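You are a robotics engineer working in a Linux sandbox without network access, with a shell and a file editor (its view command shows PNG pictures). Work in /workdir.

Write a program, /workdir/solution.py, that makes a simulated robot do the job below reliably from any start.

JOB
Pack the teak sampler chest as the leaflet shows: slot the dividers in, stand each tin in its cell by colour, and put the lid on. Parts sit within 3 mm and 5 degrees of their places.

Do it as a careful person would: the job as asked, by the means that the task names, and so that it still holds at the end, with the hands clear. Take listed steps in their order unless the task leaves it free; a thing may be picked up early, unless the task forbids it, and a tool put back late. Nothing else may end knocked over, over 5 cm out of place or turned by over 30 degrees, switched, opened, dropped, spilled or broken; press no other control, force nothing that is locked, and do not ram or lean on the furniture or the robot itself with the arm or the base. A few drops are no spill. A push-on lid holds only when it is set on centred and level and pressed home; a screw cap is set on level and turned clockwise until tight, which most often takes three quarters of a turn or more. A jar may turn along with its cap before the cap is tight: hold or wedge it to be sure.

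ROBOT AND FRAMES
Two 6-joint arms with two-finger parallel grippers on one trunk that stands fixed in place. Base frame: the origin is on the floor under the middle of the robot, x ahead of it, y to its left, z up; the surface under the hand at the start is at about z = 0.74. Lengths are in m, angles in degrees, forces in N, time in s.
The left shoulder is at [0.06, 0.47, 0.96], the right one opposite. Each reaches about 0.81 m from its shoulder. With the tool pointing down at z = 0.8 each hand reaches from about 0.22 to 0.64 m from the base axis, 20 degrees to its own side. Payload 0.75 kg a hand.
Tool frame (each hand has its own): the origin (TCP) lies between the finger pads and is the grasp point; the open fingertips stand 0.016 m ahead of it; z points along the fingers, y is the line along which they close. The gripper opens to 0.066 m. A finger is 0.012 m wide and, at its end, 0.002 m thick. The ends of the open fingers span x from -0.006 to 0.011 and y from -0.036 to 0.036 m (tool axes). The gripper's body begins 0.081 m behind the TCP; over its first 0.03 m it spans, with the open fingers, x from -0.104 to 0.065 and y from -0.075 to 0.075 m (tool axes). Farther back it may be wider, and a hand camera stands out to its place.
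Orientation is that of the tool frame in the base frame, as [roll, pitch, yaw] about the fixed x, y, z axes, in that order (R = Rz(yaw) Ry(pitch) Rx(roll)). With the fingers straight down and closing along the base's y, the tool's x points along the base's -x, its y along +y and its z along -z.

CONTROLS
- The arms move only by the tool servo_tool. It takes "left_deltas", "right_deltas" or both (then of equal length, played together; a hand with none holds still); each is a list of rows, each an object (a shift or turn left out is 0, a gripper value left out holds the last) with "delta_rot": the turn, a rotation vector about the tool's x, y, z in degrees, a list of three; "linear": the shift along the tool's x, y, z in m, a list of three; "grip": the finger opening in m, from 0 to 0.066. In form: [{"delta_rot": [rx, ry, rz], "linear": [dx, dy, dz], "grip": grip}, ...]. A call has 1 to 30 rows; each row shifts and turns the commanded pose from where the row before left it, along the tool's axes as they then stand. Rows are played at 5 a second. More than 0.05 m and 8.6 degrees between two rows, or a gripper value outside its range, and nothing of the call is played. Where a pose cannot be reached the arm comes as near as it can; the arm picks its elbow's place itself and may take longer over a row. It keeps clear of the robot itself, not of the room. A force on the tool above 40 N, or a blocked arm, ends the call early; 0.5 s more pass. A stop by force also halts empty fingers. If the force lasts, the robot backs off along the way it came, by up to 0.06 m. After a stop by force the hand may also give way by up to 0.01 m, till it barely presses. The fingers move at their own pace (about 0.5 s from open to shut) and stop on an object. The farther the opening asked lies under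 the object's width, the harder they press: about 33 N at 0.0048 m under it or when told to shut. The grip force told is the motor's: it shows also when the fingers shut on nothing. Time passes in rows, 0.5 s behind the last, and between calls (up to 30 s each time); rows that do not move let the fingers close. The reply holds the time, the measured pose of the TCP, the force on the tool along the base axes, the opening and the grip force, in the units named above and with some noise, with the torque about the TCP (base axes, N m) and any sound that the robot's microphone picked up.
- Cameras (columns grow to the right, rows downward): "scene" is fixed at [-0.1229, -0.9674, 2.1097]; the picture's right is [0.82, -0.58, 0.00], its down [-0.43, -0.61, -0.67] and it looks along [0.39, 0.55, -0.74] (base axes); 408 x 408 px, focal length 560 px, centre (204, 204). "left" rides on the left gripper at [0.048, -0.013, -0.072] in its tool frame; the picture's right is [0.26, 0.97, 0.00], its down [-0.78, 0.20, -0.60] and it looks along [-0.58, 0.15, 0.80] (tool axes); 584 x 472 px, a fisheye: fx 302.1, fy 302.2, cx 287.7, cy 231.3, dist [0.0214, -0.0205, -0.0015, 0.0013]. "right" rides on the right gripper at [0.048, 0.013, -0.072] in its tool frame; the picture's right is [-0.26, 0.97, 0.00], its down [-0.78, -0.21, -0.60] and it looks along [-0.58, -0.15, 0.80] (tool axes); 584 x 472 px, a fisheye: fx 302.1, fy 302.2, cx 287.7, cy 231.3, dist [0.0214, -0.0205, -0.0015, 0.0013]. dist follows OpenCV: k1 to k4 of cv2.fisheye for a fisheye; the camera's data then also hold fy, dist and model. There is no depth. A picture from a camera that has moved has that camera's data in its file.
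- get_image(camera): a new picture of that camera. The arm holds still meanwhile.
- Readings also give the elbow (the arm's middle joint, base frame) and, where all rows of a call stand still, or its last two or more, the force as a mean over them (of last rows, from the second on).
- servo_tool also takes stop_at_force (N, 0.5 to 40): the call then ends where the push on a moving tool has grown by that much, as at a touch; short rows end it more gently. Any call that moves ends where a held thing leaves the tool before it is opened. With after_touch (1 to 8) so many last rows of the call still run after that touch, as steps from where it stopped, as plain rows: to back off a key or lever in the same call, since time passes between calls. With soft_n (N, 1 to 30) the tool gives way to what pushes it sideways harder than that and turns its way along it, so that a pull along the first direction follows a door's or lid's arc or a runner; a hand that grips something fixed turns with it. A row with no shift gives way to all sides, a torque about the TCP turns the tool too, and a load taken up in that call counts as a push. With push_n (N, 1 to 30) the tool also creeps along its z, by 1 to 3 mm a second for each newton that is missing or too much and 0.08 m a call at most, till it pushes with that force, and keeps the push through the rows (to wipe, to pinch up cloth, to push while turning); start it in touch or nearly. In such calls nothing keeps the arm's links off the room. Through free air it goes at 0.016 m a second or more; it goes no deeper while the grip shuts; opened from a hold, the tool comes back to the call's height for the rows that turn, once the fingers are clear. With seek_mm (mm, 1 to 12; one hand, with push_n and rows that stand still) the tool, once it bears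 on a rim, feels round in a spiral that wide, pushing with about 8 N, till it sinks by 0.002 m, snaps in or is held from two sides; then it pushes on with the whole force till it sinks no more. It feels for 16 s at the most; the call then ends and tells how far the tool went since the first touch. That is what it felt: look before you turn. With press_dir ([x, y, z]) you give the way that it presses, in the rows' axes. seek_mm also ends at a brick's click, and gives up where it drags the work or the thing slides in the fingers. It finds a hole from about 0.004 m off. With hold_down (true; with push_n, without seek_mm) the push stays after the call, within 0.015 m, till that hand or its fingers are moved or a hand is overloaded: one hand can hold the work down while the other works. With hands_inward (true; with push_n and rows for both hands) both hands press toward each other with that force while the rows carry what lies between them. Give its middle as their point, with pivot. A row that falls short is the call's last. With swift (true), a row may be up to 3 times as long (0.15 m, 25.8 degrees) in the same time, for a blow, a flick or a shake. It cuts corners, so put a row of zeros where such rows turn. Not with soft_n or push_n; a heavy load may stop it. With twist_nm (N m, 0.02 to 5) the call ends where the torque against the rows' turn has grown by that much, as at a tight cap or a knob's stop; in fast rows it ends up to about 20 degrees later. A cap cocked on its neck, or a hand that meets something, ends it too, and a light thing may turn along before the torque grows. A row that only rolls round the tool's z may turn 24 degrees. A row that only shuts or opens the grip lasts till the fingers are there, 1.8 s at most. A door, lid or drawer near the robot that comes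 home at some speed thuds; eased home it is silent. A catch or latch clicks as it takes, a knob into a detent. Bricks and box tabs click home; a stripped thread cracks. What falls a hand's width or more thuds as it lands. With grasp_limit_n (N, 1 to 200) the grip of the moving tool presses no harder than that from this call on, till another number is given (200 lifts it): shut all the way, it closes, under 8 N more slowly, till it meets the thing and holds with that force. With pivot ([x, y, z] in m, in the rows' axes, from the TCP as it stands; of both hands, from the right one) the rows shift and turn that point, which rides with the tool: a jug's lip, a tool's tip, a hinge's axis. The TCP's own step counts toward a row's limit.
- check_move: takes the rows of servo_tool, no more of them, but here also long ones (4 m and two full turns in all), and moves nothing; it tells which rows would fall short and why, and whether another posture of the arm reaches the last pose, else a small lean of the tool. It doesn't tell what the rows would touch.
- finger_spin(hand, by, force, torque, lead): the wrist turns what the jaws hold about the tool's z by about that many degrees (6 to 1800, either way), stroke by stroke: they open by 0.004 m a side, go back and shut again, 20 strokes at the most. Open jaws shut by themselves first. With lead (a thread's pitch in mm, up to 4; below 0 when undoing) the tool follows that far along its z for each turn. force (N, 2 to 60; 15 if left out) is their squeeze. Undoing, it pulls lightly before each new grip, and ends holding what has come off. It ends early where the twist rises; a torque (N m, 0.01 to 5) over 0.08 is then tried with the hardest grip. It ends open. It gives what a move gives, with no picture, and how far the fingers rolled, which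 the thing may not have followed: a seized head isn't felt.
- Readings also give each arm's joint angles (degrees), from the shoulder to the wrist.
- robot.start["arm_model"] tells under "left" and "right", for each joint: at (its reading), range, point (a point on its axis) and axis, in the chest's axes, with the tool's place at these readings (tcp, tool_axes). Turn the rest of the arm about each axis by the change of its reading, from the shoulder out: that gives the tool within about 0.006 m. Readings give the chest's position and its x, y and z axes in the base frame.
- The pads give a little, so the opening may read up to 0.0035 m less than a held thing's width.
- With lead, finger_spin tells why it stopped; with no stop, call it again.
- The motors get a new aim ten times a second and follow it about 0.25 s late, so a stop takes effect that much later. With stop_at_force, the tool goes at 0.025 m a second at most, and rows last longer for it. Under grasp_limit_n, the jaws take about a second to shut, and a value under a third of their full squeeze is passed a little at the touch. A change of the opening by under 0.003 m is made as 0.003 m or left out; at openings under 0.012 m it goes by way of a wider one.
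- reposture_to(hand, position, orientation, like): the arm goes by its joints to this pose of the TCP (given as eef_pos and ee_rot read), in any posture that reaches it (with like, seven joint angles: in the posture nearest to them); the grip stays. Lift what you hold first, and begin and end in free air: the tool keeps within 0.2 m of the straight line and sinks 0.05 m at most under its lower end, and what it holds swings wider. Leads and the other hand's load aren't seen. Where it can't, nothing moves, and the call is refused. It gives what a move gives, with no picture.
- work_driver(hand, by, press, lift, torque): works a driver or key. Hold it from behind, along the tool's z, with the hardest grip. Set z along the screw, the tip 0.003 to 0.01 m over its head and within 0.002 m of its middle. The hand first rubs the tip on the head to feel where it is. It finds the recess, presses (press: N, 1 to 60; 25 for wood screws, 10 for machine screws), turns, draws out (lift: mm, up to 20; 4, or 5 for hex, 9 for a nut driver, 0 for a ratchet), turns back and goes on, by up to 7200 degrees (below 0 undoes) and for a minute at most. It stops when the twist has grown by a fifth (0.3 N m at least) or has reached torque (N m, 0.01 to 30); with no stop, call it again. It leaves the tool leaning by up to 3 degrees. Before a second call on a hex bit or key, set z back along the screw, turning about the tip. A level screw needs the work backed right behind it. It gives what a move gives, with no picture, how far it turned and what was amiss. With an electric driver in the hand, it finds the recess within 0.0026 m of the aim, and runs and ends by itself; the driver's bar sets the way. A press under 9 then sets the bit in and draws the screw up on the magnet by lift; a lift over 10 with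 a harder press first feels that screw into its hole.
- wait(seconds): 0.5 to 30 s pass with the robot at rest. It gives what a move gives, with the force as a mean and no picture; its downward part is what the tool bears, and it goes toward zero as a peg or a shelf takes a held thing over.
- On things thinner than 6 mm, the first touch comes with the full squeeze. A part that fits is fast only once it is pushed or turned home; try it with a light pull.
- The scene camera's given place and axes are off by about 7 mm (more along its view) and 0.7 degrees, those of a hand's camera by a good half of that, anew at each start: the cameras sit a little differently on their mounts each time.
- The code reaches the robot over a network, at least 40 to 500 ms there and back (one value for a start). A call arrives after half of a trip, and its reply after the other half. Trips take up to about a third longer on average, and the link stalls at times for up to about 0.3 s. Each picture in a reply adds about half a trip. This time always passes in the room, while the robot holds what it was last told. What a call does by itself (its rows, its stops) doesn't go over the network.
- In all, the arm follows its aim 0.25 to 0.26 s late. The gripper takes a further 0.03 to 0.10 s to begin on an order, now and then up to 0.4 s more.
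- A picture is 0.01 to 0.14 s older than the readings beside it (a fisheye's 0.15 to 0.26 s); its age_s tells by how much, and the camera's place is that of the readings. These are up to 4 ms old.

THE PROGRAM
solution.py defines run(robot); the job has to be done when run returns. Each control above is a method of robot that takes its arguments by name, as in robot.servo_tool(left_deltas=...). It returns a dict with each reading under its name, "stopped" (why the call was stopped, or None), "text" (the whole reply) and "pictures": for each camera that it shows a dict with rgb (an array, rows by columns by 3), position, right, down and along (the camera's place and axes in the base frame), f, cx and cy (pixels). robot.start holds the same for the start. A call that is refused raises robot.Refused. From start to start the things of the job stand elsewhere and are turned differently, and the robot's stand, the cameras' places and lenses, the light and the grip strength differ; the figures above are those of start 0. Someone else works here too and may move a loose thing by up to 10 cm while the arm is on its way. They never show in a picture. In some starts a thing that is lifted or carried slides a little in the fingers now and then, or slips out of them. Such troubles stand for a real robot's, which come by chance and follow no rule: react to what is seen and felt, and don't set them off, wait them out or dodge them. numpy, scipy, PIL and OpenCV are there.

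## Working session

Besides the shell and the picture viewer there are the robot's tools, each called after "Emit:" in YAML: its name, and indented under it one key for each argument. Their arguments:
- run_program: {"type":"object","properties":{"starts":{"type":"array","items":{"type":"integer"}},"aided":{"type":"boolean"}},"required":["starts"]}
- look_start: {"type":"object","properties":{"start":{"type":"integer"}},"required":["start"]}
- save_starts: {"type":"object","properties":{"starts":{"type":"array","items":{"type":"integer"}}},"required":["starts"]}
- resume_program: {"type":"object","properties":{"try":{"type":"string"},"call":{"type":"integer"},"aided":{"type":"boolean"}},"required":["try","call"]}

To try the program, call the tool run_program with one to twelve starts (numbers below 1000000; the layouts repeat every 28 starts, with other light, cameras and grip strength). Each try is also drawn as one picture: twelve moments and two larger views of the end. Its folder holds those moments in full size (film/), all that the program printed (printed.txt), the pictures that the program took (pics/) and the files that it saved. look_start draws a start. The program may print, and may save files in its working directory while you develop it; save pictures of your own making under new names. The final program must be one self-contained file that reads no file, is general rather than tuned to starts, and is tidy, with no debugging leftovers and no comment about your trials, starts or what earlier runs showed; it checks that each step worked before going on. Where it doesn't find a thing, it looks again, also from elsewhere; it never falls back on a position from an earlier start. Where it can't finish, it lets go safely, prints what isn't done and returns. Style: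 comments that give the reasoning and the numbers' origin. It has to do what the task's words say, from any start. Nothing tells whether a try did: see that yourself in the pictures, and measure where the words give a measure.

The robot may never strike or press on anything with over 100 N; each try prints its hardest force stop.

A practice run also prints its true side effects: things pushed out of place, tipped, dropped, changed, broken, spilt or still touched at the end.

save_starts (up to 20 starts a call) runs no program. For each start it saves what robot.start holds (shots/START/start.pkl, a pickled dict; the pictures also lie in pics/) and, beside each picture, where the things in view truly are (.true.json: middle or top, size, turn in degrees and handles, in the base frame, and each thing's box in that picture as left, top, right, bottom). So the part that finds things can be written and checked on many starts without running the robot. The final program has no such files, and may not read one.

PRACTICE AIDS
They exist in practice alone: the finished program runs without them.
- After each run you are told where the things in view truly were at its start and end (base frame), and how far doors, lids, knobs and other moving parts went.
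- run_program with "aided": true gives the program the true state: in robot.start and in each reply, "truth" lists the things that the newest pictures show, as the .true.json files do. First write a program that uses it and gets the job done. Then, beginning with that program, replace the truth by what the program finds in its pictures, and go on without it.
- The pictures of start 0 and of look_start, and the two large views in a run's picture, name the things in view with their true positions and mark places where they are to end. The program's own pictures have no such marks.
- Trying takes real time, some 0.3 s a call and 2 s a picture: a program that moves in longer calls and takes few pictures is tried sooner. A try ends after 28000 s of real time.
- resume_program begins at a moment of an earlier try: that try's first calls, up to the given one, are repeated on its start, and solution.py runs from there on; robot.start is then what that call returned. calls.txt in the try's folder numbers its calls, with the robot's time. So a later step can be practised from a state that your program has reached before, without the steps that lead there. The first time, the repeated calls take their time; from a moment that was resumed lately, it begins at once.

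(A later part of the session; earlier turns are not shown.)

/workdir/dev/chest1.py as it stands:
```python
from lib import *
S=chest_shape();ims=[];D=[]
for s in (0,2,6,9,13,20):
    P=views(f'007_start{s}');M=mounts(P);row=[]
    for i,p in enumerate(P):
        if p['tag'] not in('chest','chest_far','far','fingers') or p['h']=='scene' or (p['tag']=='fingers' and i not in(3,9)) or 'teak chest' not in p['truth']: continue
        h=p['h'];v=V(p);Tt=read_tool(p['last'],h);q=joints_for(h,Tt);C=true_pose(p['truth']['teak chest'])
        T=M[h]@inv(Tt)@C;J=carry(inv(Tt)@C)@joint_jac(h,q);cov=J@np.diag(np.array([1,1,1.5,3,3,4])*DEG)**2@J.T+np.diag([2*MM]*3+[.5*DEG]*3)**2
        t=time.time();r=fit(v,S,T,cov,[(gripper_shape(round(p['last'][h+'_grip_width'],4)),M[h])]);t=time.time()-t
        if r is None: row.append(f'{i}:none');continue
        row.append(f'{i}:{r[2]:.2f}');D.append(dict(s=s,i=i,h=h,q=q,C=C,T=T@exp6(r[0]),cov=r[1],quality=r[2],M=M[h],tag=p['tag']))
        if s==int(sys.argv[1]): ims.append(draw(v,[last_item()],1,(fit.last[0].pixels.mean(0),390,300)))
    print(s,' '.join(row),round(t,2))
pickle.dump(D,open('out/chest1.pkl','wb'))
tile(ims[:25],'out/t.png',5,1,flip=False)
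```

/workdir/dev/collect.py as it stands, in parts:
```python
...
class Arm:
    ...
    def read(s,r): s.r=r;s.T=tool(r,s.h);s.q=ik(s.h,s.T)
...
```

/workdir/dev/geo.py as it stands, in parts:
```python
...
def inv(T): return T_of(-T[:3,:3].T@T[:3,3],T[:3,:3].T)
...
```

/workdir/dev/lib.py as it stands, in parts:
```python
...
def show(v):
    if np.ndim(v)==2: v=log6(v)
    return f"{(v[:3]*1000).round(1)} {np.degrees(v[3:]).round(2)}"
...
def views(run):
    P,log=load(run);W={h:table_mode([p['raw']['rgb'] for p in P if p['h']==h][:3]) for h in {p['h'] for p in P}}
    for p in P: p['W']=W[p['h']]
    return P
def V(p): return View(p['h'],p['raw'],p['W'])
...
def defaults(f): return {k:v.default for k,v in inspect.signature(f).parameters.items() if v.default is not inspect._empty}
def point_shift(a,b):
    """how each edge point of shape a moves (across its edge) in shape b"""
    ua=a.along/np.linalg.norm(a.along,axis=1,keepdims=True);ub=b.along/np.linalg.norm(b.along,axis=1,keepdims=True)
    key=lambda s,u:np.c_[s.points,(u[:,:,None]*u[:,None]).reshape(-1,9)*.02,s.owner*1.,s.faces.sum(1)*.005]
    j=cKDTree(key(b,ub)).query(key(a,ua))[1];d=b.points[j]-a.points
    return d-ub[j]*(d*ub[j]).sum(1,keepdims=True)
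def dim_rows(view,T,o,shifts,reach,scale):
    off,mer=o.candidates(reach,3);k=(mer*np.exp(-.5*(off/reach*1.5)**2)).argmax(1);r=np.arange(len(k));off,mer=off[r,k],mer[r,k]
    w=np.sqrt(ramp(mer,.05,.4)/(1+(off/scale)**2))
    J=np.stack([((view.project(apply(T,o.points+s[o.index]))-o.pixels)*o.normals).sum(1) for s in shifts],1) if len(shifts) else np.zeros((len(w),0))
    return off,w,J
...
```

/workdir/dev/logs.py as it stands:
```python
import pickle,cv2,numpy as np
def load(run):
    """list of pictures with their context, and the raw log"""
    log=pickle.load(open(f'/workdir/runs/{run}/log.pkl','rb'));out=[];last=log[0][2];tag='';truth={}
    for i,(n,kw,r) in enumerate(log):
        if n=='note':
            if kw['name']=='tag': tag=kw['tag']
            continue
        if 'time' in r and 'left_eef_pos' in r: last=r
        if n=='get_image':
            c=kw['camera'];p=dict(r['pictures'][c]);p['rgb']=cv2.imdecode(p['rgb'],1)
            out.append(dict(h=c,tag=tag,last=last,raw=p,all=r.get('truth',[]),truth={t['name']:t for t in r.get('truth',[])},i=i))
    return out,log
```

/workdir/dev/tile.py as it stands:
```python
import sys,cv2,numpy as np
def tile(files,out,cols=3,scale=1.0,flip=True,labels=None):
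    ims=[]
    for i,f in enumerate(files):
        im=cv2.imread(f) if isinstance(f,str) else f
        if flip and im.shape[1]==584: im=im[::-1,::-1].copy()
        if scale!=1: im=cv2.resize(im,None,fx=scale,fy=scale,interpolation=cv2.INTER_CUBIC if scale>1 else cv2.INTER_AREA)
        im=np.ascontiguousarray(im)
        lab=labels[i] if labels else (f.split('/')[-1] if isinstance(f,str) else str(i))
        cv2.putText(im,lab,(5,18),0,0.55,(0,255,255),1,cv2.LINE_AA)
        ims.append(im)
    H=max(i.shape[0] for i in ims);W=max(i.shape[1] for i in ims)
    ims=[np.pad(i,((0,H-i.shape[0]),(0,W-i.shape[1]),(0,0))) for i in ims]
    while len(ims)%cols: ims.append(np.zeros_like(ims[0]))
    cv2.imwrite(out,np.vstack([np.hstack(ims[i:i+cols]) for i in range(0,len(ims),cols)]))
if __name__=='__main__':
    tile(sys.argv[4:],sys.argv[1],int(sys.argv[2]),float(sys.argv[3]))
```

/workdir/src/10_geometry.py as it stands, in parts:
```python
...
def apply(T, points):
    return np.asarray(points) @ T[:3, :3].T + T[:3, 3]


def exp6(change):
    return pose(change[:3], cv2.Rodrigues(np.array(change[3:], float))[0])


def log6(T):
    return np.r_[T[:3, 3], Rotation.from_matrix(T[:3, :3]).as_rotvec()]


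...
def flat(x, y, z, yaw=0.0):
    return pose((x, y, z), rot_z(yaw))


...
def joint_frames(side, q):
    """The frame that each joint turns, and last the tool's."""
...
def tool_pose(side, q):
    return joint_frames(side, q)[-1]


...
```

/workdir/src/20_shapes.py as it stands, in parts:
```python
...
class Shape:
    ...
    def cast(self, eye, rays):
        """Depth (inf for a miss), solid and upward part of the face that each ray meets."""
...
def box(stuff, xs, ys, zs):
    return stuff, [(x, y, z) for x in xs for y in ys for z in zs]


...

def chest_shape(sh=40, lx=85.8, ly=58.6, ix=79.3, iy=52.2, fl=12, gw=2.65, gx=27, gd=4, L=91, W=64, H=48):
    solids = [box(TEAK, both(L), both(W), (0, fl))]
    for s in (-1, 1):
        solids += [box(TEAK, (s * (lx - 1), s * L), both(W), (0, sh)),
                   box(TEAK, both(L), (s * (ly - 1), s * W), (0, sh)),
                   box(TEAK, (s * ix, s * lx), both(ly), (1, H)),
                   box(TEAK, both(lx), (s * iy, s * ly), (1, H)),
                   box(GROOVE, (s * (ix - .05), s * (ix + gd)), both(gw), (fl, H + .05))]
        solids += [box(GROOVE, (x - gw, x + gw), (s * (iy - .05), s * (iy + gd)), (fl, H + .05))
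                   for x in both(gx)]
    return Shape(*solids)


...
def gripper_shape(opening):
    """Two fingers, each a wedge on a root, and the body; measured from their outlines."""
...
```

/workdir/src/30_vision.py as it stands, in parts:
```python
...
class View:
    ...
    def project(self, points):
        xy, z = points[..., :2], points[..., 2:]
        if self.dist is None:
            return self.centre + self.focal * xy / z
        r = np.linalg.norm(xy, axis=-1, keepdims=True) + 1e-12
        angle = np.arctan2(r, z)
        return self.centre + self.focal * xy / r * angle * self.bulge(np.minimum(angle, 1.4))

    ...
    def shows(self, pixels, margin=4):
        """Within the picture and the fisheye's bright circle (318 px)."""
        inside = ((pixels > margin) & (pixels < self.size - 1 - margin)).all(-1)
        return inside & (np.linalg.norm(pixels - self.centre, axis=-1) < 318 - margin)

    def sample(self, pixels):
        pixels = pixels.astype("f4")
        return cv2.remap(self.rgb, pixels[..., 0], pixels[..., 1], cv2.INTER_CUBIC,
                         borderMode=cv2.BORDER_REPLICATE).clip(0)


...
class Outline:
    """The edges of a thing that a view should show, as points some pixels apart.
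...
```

View /workdir/out/t.png

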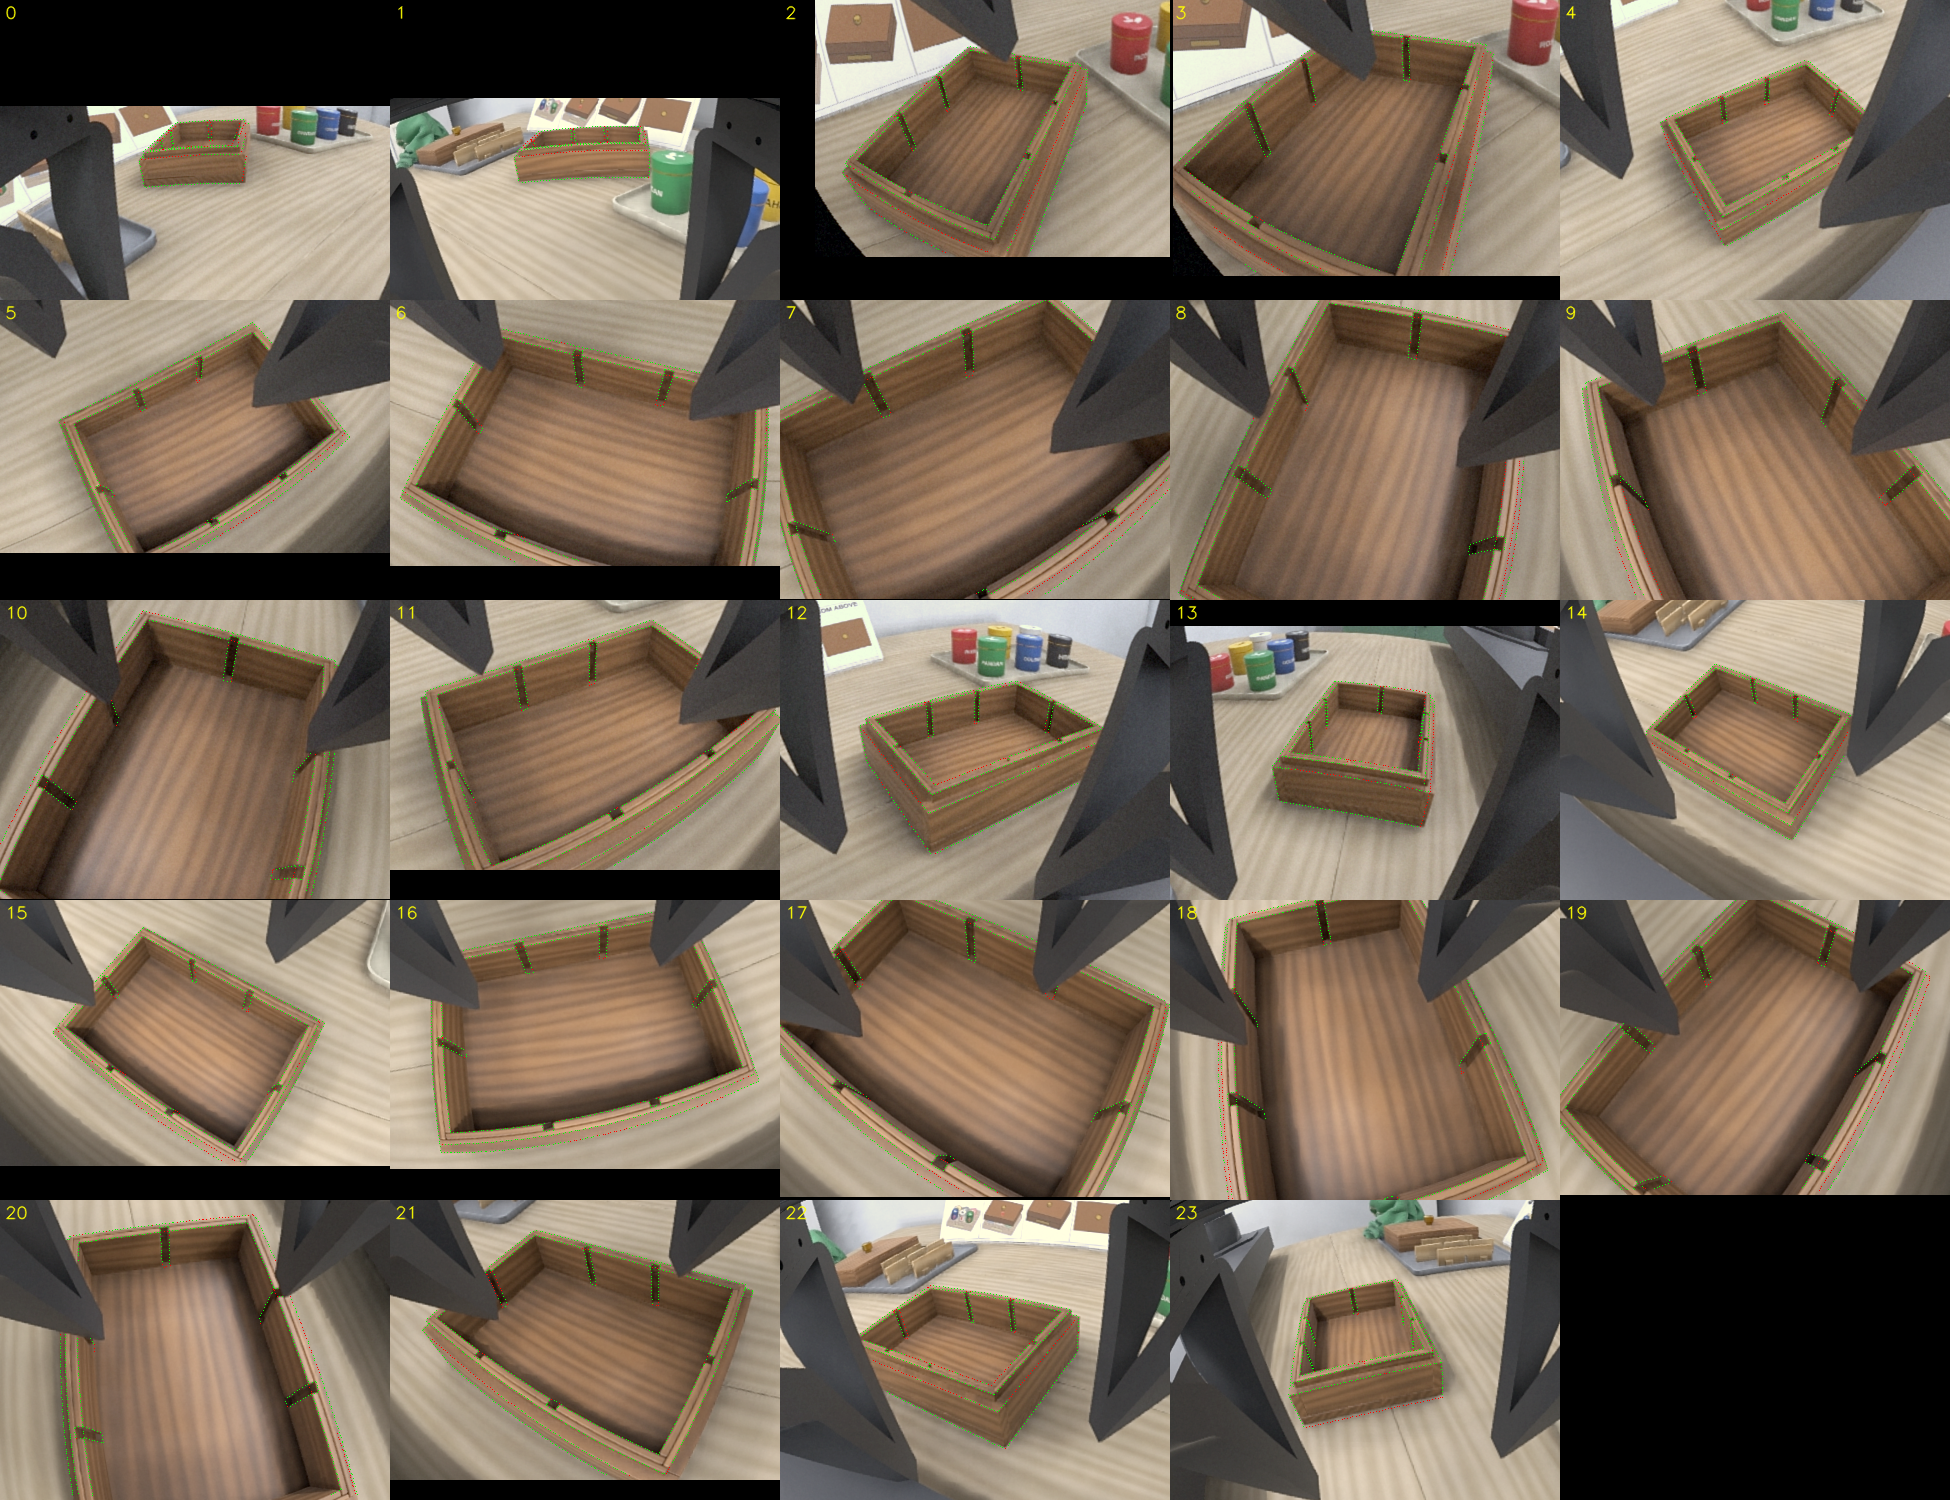

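```bash
cd /workdir; cat >> dev/lib.py <<'E'
def fit_dims(make,G,keys,obs,sched=((2,.6),(2,.5),(1.5,.4),(1.5,.35)),prior={}):
    """obs: list of dict(v,T,others,[cov]); poses are eliminated view by view"""
    G=dict(G);G0=dict(G);n=len(keys);bias=np.zeros(2)
    for reach,scale in sched:
        s0=make(**G);sh=[point_shift(s0,make(**dict(G,**{k:G[k]+.01})))/.01*.01 for k in keys];H=np.zeros((n+2,n+2));b=np.zeros(n+2);keep=[];stats=[]
        for d in obs:
            o=Outline(d['v'],s0,d['T'],d['others'],3)
            if len(o.points)<10: keep.append(None);continue
            off,w,J=dim_rows(d['v'],d['T'],o,sh,reach,scale);J=np.c_[J/.01,o.outer==NOTHING,o.inner==GROOVE];off=off-J[:,-2:]@bias
            A=o.jacobian*w[:,None];B=J*w[:,None];y=off*w;N=np.linalg.inv(A.T@A+np.eye(6)*1+(np.linalg.inv(d['prior'])*.1 if 'prior' in d else 0));K=N@A.T
            H+=B.T@B-B.T@A@K@B;b+=B.T@y-B.T@A@K@y;keep.append((K@y,K@B));stats.append((o,off,w,d))
        pw=np.array([prior.get(k,1.) for k in keys]+[1,1])**2
        x=np.linalg.solve(H+np.diag(pw),b+pw*np.r_[[G0[k]-G[k] for k in keys],-bias]);bias+=x[-2:]
        for k,dx in zip(keys,x):G[k]=round(float(G[k]+dx),2)
        for d,kp in zip(obs,keep):
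            if kp: d['T']=d['T']@exp6(kp[0]-kp[1]@x)
        print(G,'bias',bias,np.median(abs(np.concatenate([s[1][s[2]>.2] for s in stats]))).round(3))
    return G,stats
E
cat > dev/chest2.py <<'E'
from lib import *
D=pickle.load(open('out/chest1.pkl','rb'));obs=[]
for s in (0,2,6,9,13,20):
    P=views(f'007_start{s}')
    for d in D:
        if d['s']==s and d['tag']=='chest' and (d['i']+s)%2: d['v']=V(P[d['i']]);d['others']=[(gripper_shape(.0659),d['M'])];obs.append(d)
G=defaults(chest_shape)
G,stats=fit_dims(chest_shape,G,[k for k in G],obs,prior=dict(L=100,H=3,W=3))
from collections import defaultdict
T=defaultdict(list)
for o,off,w,d in stats:
    p=abs(o.points*1000)
    for k in range(len(off)):
        z=p[k,2];kind='groove' if o.inner[k]==GROOVE else 'bottom' if z<.1 else 'shoulder' if abs(z-G['sh'])<.01 else ('inner' if abs(p[k,0]-G['ix'])<.01 or abs(p[k,1]-G['iy'])<.01 else 'lip') if z>G['H']-.01 else 'corner'
        if kind=='groove': kind+='top' if z>G['H'] else 'foot' if z<G['fl']+.01 else 'side'
        T[kind,int(o.outer[k]),int(o.lighter[k])].append((off[k],w[k]))
for k in sorted(T):
    a=np.array(T[k]);m=a[:,1]>.15
    if len(a)>50: print(k,len(a),'found',m.mean().round(2),'quartiles',np.percentile(a[m,0],[10,25,50,75,90]))
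E
time python3 dev/chest2.py
```

```text
{'sh': 37.6, 'lx': 85.45, 'ly': 58.43, 'ix': 79.32, 'iy': 52.25, 'fl': 9.89, 'gw': 2.62, 'gx': 27.03, 'gd': 3.7, 'L': 91.0, 'W': 63.95, 'H': 45.62} bias [0.14 0.07] 0.352
{'sh': 37.02, 'lx': 85.34, 'ly': 58.36, 'ix': 79.3, 'iy': 52.26, 'fl': 9.52, 'gw': 2.62, 'gx': 27.03, 'gd': 3.62, 'L': 91.0, 'W': 63.95, 'H': 45.0} bias [0.08 0.04] 0.263
{'sh': 36.91, 'lx': 85.31, 'ly': 58.34, 'ix': 79.3, 'iy': 52.27, 'fl': 9.56, 'gw': 2.62, 'gx': 27.04, 'gd': 3.6, 'L': 91.0, 'W': 63.96, 'H': 44.87} bias [0.07 0.03] 0.242
{'sh': 36.91, 'lx': 85.3, 'ly': 58.33, 'ix': 79.29, 'iy': 52.27, 'fl': 9.69, 'gw': 2.62, 'gx': 27.04, 'gd': 3.59, 'L': 91.0, 'W': 63.97, 'H': 44.85} bias [0.06 0.03] 0.235
('bottom', 0, 0) 1764 found 0.97 quartiles [-0.38 -0.24 -0.07  0.1   0.43]
('corner', 0, 0) 306 found 1.0 quartiles [-0.37 -0.23 -0.09  0.08  0.21]
('groovefoot', 2, -1) 604 found 0.81 quartiles [-1.63 -1.07 -0.22  0.56  1.29]
('grooveside', 2, -1) 4088 found 0.93 quartiles [-0.84 -0.35  0.02  0.35  0.68]
('groovetop', 2, -1) 1808 found 0.91 quartiles [-0.51 -0.23  0.03  0.3   0.6 ]
('groovetop', 3, -1) 438 found 0.43 quartiles [-1.74 -1.25 -0.07  1.03  1.5 ]
('inner', 2, 0) 2140 found 0.97 quartiles [-0.46 -0.1   0.08  0.27  0.48]
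('inner', 2, 1) 9104 found 0.99 quartiles [-0.5  -0.21  0.02  0.21  0.42]
('lip', 0, 0) 4268 found 0.99 quartiles [-0.59 -0.16  0.07  0.27  0.48]
('lip', 2, 0) 4079 found 0.95 quartiles [-0.78 -0.37 -0.04  0.14  0.28]
('lip', 2, 1) 1993 found 0.99 quartiles [-0.29 -0.15 -0.    0.14  0.33]
('shoulder', 0, 0) 6088 found 0.95 quartiles [-0.67 -0.21  0.08  0.32  0.54]
('shoulder', 2, 1) 1906 found 0.7 quartiles [-0.17  0.12  0.34  0.59  0.91]
real	0m8.685s
user	0m8.357s
sys	0m0.312s
```

```bash
cd /workdir; cat > dev/chest3.py <<'E'
from lib import *
D=pickle.load(open('out/chest1.pkl','rb'));S=chest_shape(sh=40,lx=85.3,ly=58.3,ix=79.3,iy=52.3,fl=12.7);c=[]
G=[(x*.027,y*.052,y*90) for x in(-1,1) for y in(-1,1)]+[(.079,0,0),(-.079,0,180)]
for s in (0,2,6,9,13,20):
    P=views(f'007_start{s}')
    for d in D:
        if d['s']!=s or d['tag']!='chest': continue
        v=V(P[d['i']])
        for x,y,a in G:
            F=d['T']@flat(x,y,.048,a*DEG);e=inv(F)[:3,3];u=v.project(F[:3,3])
            if v.shows(u,25) and cast([(gripper_shape(.0659),d['M'])],F[None,:3,3]/np.linalg.norm(F[:3,3]))[1][0]<0: c.append((np.linalg.norm(e)*(1+2*np.hypot(e[0],e[1])/e[2]),v,F,e,s))
c.sort(key=lambda t:t[0]);ims=[]
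for _,v,F,e,s in c[:8]:
    X,Y=np.meshgrid(np.arange(-10,14,.06),np.arange(-12,12,.06));im=v.sample(v.project(apply(F,np.stack([X,Y,0*X],-1)*MM)))
    im=(255*(im[...,::-1]*[.85,1,1.1]/180).clip(0,1)**.8).astype('u1').copy()
    for k in range(-9,14): cv2.line(im,(int((k+10)/.06),385),(int((k+10)/.06),400 if k%5 else 370),(255,255,0));cv2.line(im,(0,int((k+12)/.06)),(12 if k%5 else 25,int((k+12)/.06)),(255,255,0))
    ims.append(im);print(s,(e*1000).round())
tile(ims,'out/t.png',4,1,flip=False)
E
python3 dev/chest3.py
```

```text
0 [  3.  -1. 146.]
6 [  0.  -4. 148.]
2 [-12.  12. 121.]
0 [-22.  15. 114.]
13 [-15.  12. 132.]
20 [  4.  13. 151.]
20 [-24. -11. 122.]
20 [-23.  20. 113.]
```

View /workdir/out/t.png

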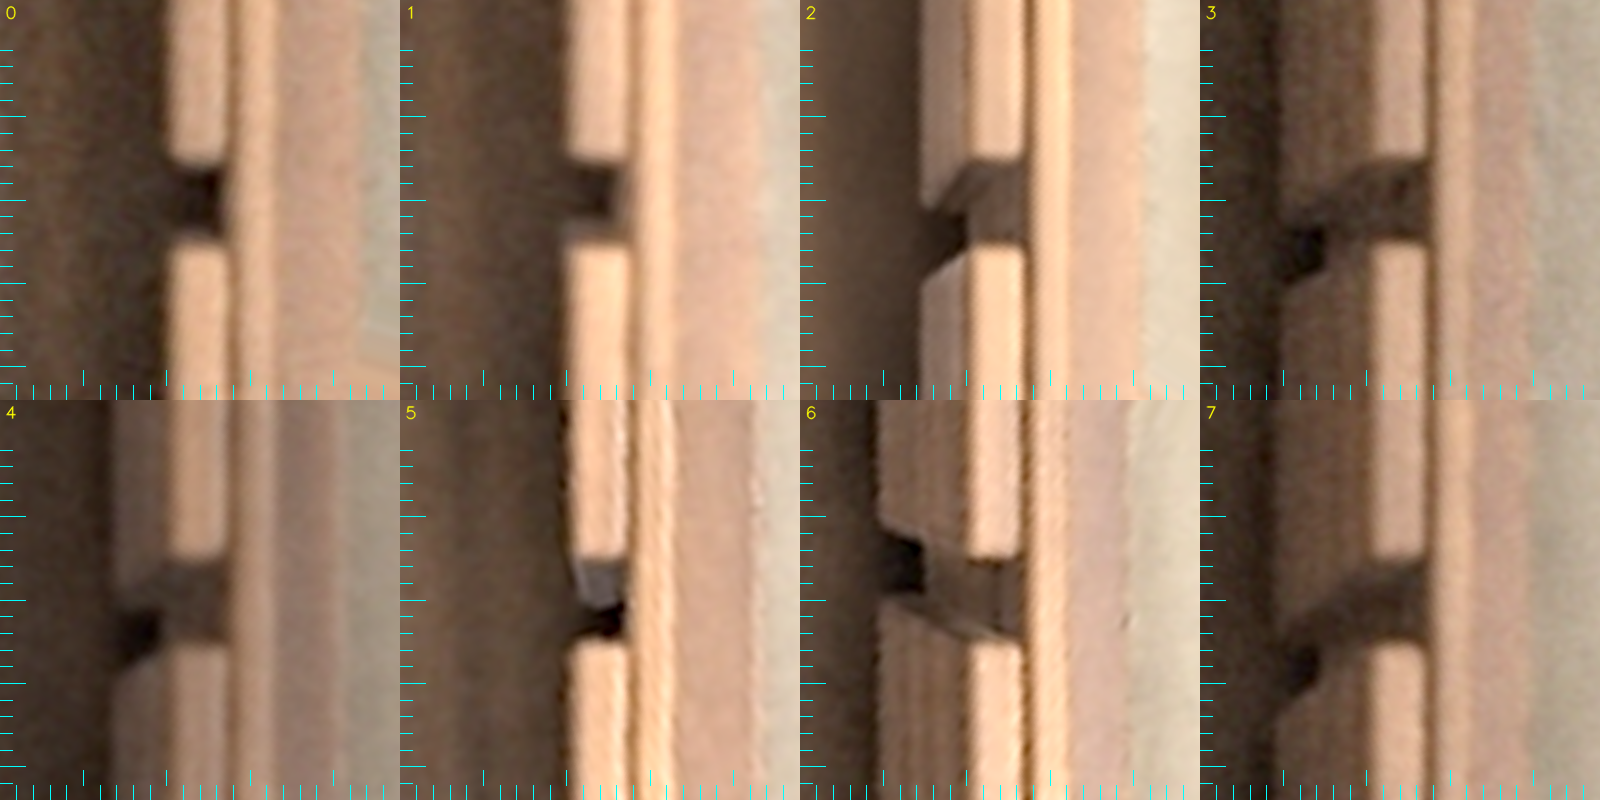

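```bash
cd /workdir; python3 - <<'E'
s=open('src/20_shapes.py').read()
s=s.replace("sh=40, lx=85.8, ly=58.6, ix=79.3, iy=52.2, fl=12, gw=2.65, gx=27, gd=4, L=91, W=64, H=48","sh=40, lx=85.3, ly=58.3, ix=79.3, iy=52.3, fl=12.7, gw=2.6, gx=27, gd=3.7, L=91, W=64, H=48, z0=3.1")
s=s.replace("(0, fl)","(z0, fl)").replace("(0, sh)","(z0, sh)").replace("(1, H)),\n                   box(TEAK","(5, H)),\n                   box(TEAK").replace("(1, H)),\n                   box(GROOVE","(5, H)),\n                   box(GROOVE")
open('src/20_shapes.py','w').write(s)
E
python3 dev/chest1.py 99 2>&1 | cut -c1-200 | head -6
cat > dev/err1.py <<'E'
from lib import *
D=pickle.load(open('out/chest1.pkl','rb'))
def torque(h,q):
    F=joint_frames(h,q);ms=[(1,(F[1][:3,3]+F[2][:3,3])/2,.8),(2,(F[2][:3,3]+F[3][:3,3])/2,.6),(5,F[4][:3,3]+F[5][:3,2]*.08+F[5][:3,0]*0.0,.8)]
    out=np.zeros(6)
    for j in (1,2,4):
        for k,p,m in ms:
            if k>=j: out[j]+=np.cross(p-F[j][:3,3],[0,0,-9.8*m])@F[j][:3,1]
    return out
for s in (0,2,6,9,13,20):
  for h in ('left','right'):
    d=[x for x in D if x['s']==s and x['h']==h and x['tag']=='chest'];Tq=[torque(h,x['q']) for x in d];tm=np.mean(Tq,0)
    def f(x,flex,raw=False):
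        out=[];C=d[0]['C']@exp6([x[6],x[7],0,0,0,x[8]])
        for e,t in zip(d,Tq):
            dq=x[:6].copy();dq[[1,2,4]]+=flex*x[9:12]*(t-tm)[[1,2,4]]
            r=log6(inv(e['T'])@exp6(np.r_[0,0,0,x[12:15]])@e['M']@exp6(np.r_[x[15:18],0,0,0])@inv(tool_pose(h,e['q']+dq))@C)
            out.append(r if raw else np.linalg.solve(np.linalg.cholesky(e['cov']+np.diag([.3*MM]*3+[.1*DEG]*3)**2),r))
        return np.array(out) if raw else np.r_[np.ravel(out),x[6:9]/[.3*MM,.3*MM,.3*DEG],x[9:12]/.02,x[12:15]/(.2*DEG),x[15:18]/(.5*MM),x[:6]/(5*DEG)]
    for flex in (0,1):
        r=least_squares(f,np.zeros(18),args=(flex,),x_scale=.01);R=f(r.x,flex,True)
        print(s,h[0],flex,'dq',r.x[:6]/DEG,'k',r.x[9:12]/DEG*flex,'rms',show(np.sqrt((R**2).mean(0))),round(r.cost))
    if s==0:
        for e,x in zip(d,R): print('    ',(e['q']/DEG).round(0),show(x))
E
python3 dev/err1.py
```

```text
0 1:0.60 2:none 3:0.57 9:0.52 15:0.56 16:0.48 21:0.57 22:0.62 23:0.63 24:0.63 25:0.59 26:0.64 27:0.51 28:0.66 29:0.59 30:0.58 31:0.58 32:0.60 33:0.61 34:0.66 35:0.58 36:0.55 37:0.53 38:0.63 39:0.55 40
2 1:none 2:none 3:0.57 9:0.55 15:0.56 16:0.51 21:0.59 22:0.63 23:0.67 24:0.65 25:0.62 26:0.66 27:0.57 28:0.69 29:0.62 30:0.59 31:0.65 32:0.64 33:0.66 34:0.68 35:0.61 36:0.62 37:0.54 38:0.64 39:0.61 40
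6 1:0.66 2:0.64 3:0.56 9:0.54 15:0.59 16:0.65 21:0.57 22:0.60 23:0.60 24:0.62 25:0.58 26:0.61 27:0.51 28:0.64 29:0.55 30:0.59 31:0.60 32:0.65 33:0.63 34:0.67 35:0.62 36:0.62 37:0.58 38:0.68 39:0.61 40
9 1:0.62 2:none 3:0.51 9:0.57 15:0.65 16:0.68 21:0.55 22:0.57 23:0.60 24:0.59 25:0.59 26:0.61 27:0.51 28:0.63 29:0.52 30:0.53 31:0.59 32:0.66 33:0.67 34:0.68 35:0.67 36:0.61 37:0.53 38:0.71 39:0.60 40
13 1:0.59 2:none 3:0.53 9:0.53 15:0.62 16:0.67 21:0.58 22:0.68 23:0.67 24:0.67 25:0.63 26:0.68 27:0.61 28:0.68 29:0.63 30:0.60 31:0.56 32:0.59 33:0.60 34:0.61 35:0.59 36:0.55 37:0.50 38:0.57 39:0.53 4
20 1:0.63 2:0.60 3:0.56 9:0.61 15:0.56 16:0.69 21:0.54 22:0.59 23:0.63 24:0.63 25:0.58 26:0.61 27:0.53 28:0.65 29:0.54 30:0.59 31:0.62 32:0.67 33:0.69 34:0.68 35:0.65 36:0.64 37:0.58 38:0.66 39:0.61 4
0 l 0 dq [-1.18  0.17  0.06  1.47 -2.27 -1.24] k [ 0. -0. -0.] rms [0.3 0.4 0.4] [0.23 0.14 0.08] 36
0 l 1 dq [-1.18  0.04  0.2   1.49 -2.31 -1.26] k [ 0.03  0.03 -0.03] rms [0.2 0.4 0.3] [0.23 0.13 0.08] 32
     [-66.  15.  97.   0.  67. -21.] [0.  0.6 0.8] [ 0.15 -0.19  0.11]
     [-60.  38.  58.   0.  83. -14.] [ 0.3 -0.2 -0.1] [-0.18 -0.21  0.06]
     [-61.  46.  57.   0.  77. -61.] [ 0.1 -0.1 -0. ] [-0.2   0.16 -0.09]
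     [-61.  47.  60.   0.  72. -16.] [-0.1 -0.2  0.2] [-0.29  0.04 -0.  ]
     [-61.  48.  59.   0.  73.  29.] [0.2 0.  0.2] [ 0.45  0.08 -0.11]
     [ -60.   46.   63.    0.   72. -105.] [ 0.2  0.2 -0. ] [ 0.26  0.09 -0.02]
     [ -60.   45.   62.    0.   73. -150.] [ 0.3  0.  -0.2] [0.03 0.01 0.13]
     [-65.  26.  95.  11.  40. -27.] [-0.3  0.4  0.1] [ 0.   -0.18  0.04]
     [-69.  15. 116.   4.  42. -27.] [-0.2  0.7 -0.4] [ 0.19 -0.08  0.02]
     [-44.  14. 113.  -1.  53.  47.] [ 0.2 -0.6  0.1] [-0.18  0.15  0.09]
0 r 0 dq [-0.98  0.53 -0.66  1.04  1.8   1.34] k [ 0. -0. -0.] rms [0.8 1.1 0.4] [0.18 0.11 0.09] 102
0 r 1 dq [-0.96  0.32 -0.36  1.    1.64  1.37] k [-0.01  0.38  0.49] rms [0.6 1.  0.3] [0.19 0.1  0.09] 82
     [ 65.  12. 101.  -0.  67.  20.] [-0.7 -0.3  0.1] [-0.13  0.04 -0.16]
     [59. 34. 65. -0. 80. 14.] [0.5 0.4 0.1] [-0.05  0.02  0.07]
     [60. 42. 64. -0. 73. 60.] [ 0.7 -0.3  0.1] [-0.11 -0.15  0.04]
     [60. 44. 67. -0. 70. 15.] [ 0.2 -0.1  0.5] [ 0.03  0.02 -0.11]
     [ 60.  44.  66.  -0.  70. -31.] [-0.1 -0.2  0. ] [0.09 0.03 0.04]
     [ 59.  42.  69.  -0.  69. 104.] [ 0.3  0.9 -0.4] [ 0.54 -0.04  0.06]
     [ 59.  42.  69.  -0.  70. 149.] [ 0.2 -0.  -0.5] [0.14 0.28 0.1 ]
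     [ 64.  24. 100. -10.  38.  25.] [-0.5  0.3 -0. ] [-0.1  -0.04 -0.03]
     [ 68.  13. 120.  -4.  41.  25.] [ 1.1 -2.9  0.1] [-0.09 -0.02  0.09]
     [ 42.  12. 116.   1.  51. -49.] [-0.8  1.1 -0.4] [ 0.05 -0.05 -0.1 ]
2 l 0 dq [-0.9   0.68 -0.72  4.04  1.58  0.75] k [-0.  0.  0.] rms [0.6 0.4 0.4] [0.2  0.18 0.05] 77
2 l 1 dq [-0.89  1.   -1.15  4.    1.76  0.81] k [-0.05 -0.2   0.42] rms [0.5 0.3 0.2] [0.2  0.17 0.06] 48
2 r 0 dq [-1.67 -0.59  0.64  5.04 -0.49 -1.37] k [-0. -0. -0.] rms [0.4 0.3 0.4] [0.14 0.14 0.06] 43
2 r 1 dq [-1.69 -0.83  0.94  5.04 -0.61 -1.37] k [ 0.05  0.04 -0.46] rms [0.3 0.3 0.3] [0.13 0.14 0.06] 27
6 l 0 dq [ 0.07 -0.33  0.06 -1.46 -1.09 -2.34] k [ 0.  0. -0.] rms [0.4 0.4 0.5] [0.28 0.15 0.09] 57
6 l 1 dq [ 0.07 -0.47  0.25 -1.47 -1.17 -2.34] k [ 0.03  0.01 -0.46] rms [0.4 0.4 0.4] [0.26 0.15 0.09] 51
6 r 0 dq [ 0.84 -0.09  0.21 -1.95 -1.1   1.62] k [0. 0. 0.] rms [0.3 0.2 0.3] [0.19 0.08 0.06] 19
6 r 1 dq [ 0.83 -0.05  0.14 -1.94 -1.06  1.61] k [ 0.02 -0.15 -0.25] rms [0.3 0.2 0.2] [0.18 0.09 0.06] 16
9 l 0 dq [ 0.86 -0.04 -0.25 -1.94  0.79  0.51] k [-0.  0. -0.] rms [0.4 0.2 0.4] [0.28 0.12 0.08] 41
9 l 1 dq [ 0.86 -0.16 -0.12 -1.95  0.75  0.5 ] k [ 0.04 -0.03 -0.33] rms [0.3 0.3 0.3] [0.25 0.14 0.08] 36
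9 r 0 dq [ 2.26 -0.06  0.35 -3.52 -2.93  2.22] k [ 0. -0.  0.] rms [0.6 0.3 0.5] [0.2  0.12 0.1 ] 79
9 r 1 dq [ 2.27 -0.37  0.72 -3.53 -3.05  2.27] k [ 0.07  0.02 -0.59] rms [0.5 0.3 0.4] [0.16 0.13 0.11] 54
13 l 0 dq [-1.69  0.33 -0.26  2.92 -1.61 -0.24] k [-0.  0. -0.] rms [0.5 0.3 0.3] [0.19 0.11 0.07] 44
13 l 1 dq [-1.68  0.15  0.02  2.9  -1.76 -0.23] k [ 0.03  0.09 -0.85] rms [0.3 0.3 0.3] [0.15 0.09 0.08] 32
13 r 0 dq [-2.62 -0.08 -0.68  4.47  3.74 -0.69] k [-0. -0. -0.] rms [0.4 0.7 0.3] [0.29 0.2  0.08] 76
13 r 1 dq [-2.63  0.04 -0.79  4.5   3.76 -0.72] k [-0.01 -0.12 -0.6 ] rms [0.4 0.7 0.2] [0.28 0.19 0.08] 71
20 l 0 dq [-1.35  0.76 -0.67  3.03 -0.83 -2.94] k [-0.  0. -0.] rms [0.2 0.3 0.2] [0.16 0.14 0.06] 28
20 l 1 dq [-1.36  0.78 -0.76  3.04 -0.75 -2.95] k [-0.   -0.03  0.58] rms [0.2 0.3 0.2] [0.16 0.13 0.06] 26
20 r 0 dq [ 0.18  0.01 -0.29 -0.47  0.16  1.54] k [-0.  0.  0.] rms [0.3 0.3 0.3] [0.27 0.1  0.08] 37
20 r 1 dq [ 0.16  0.01 -0.22 -0.44  0.09  1.52] k [ 0.01 -0.03 -0.78] rms [0.3 0.3 0.3] [0.25 0.09 0.08] 33
```

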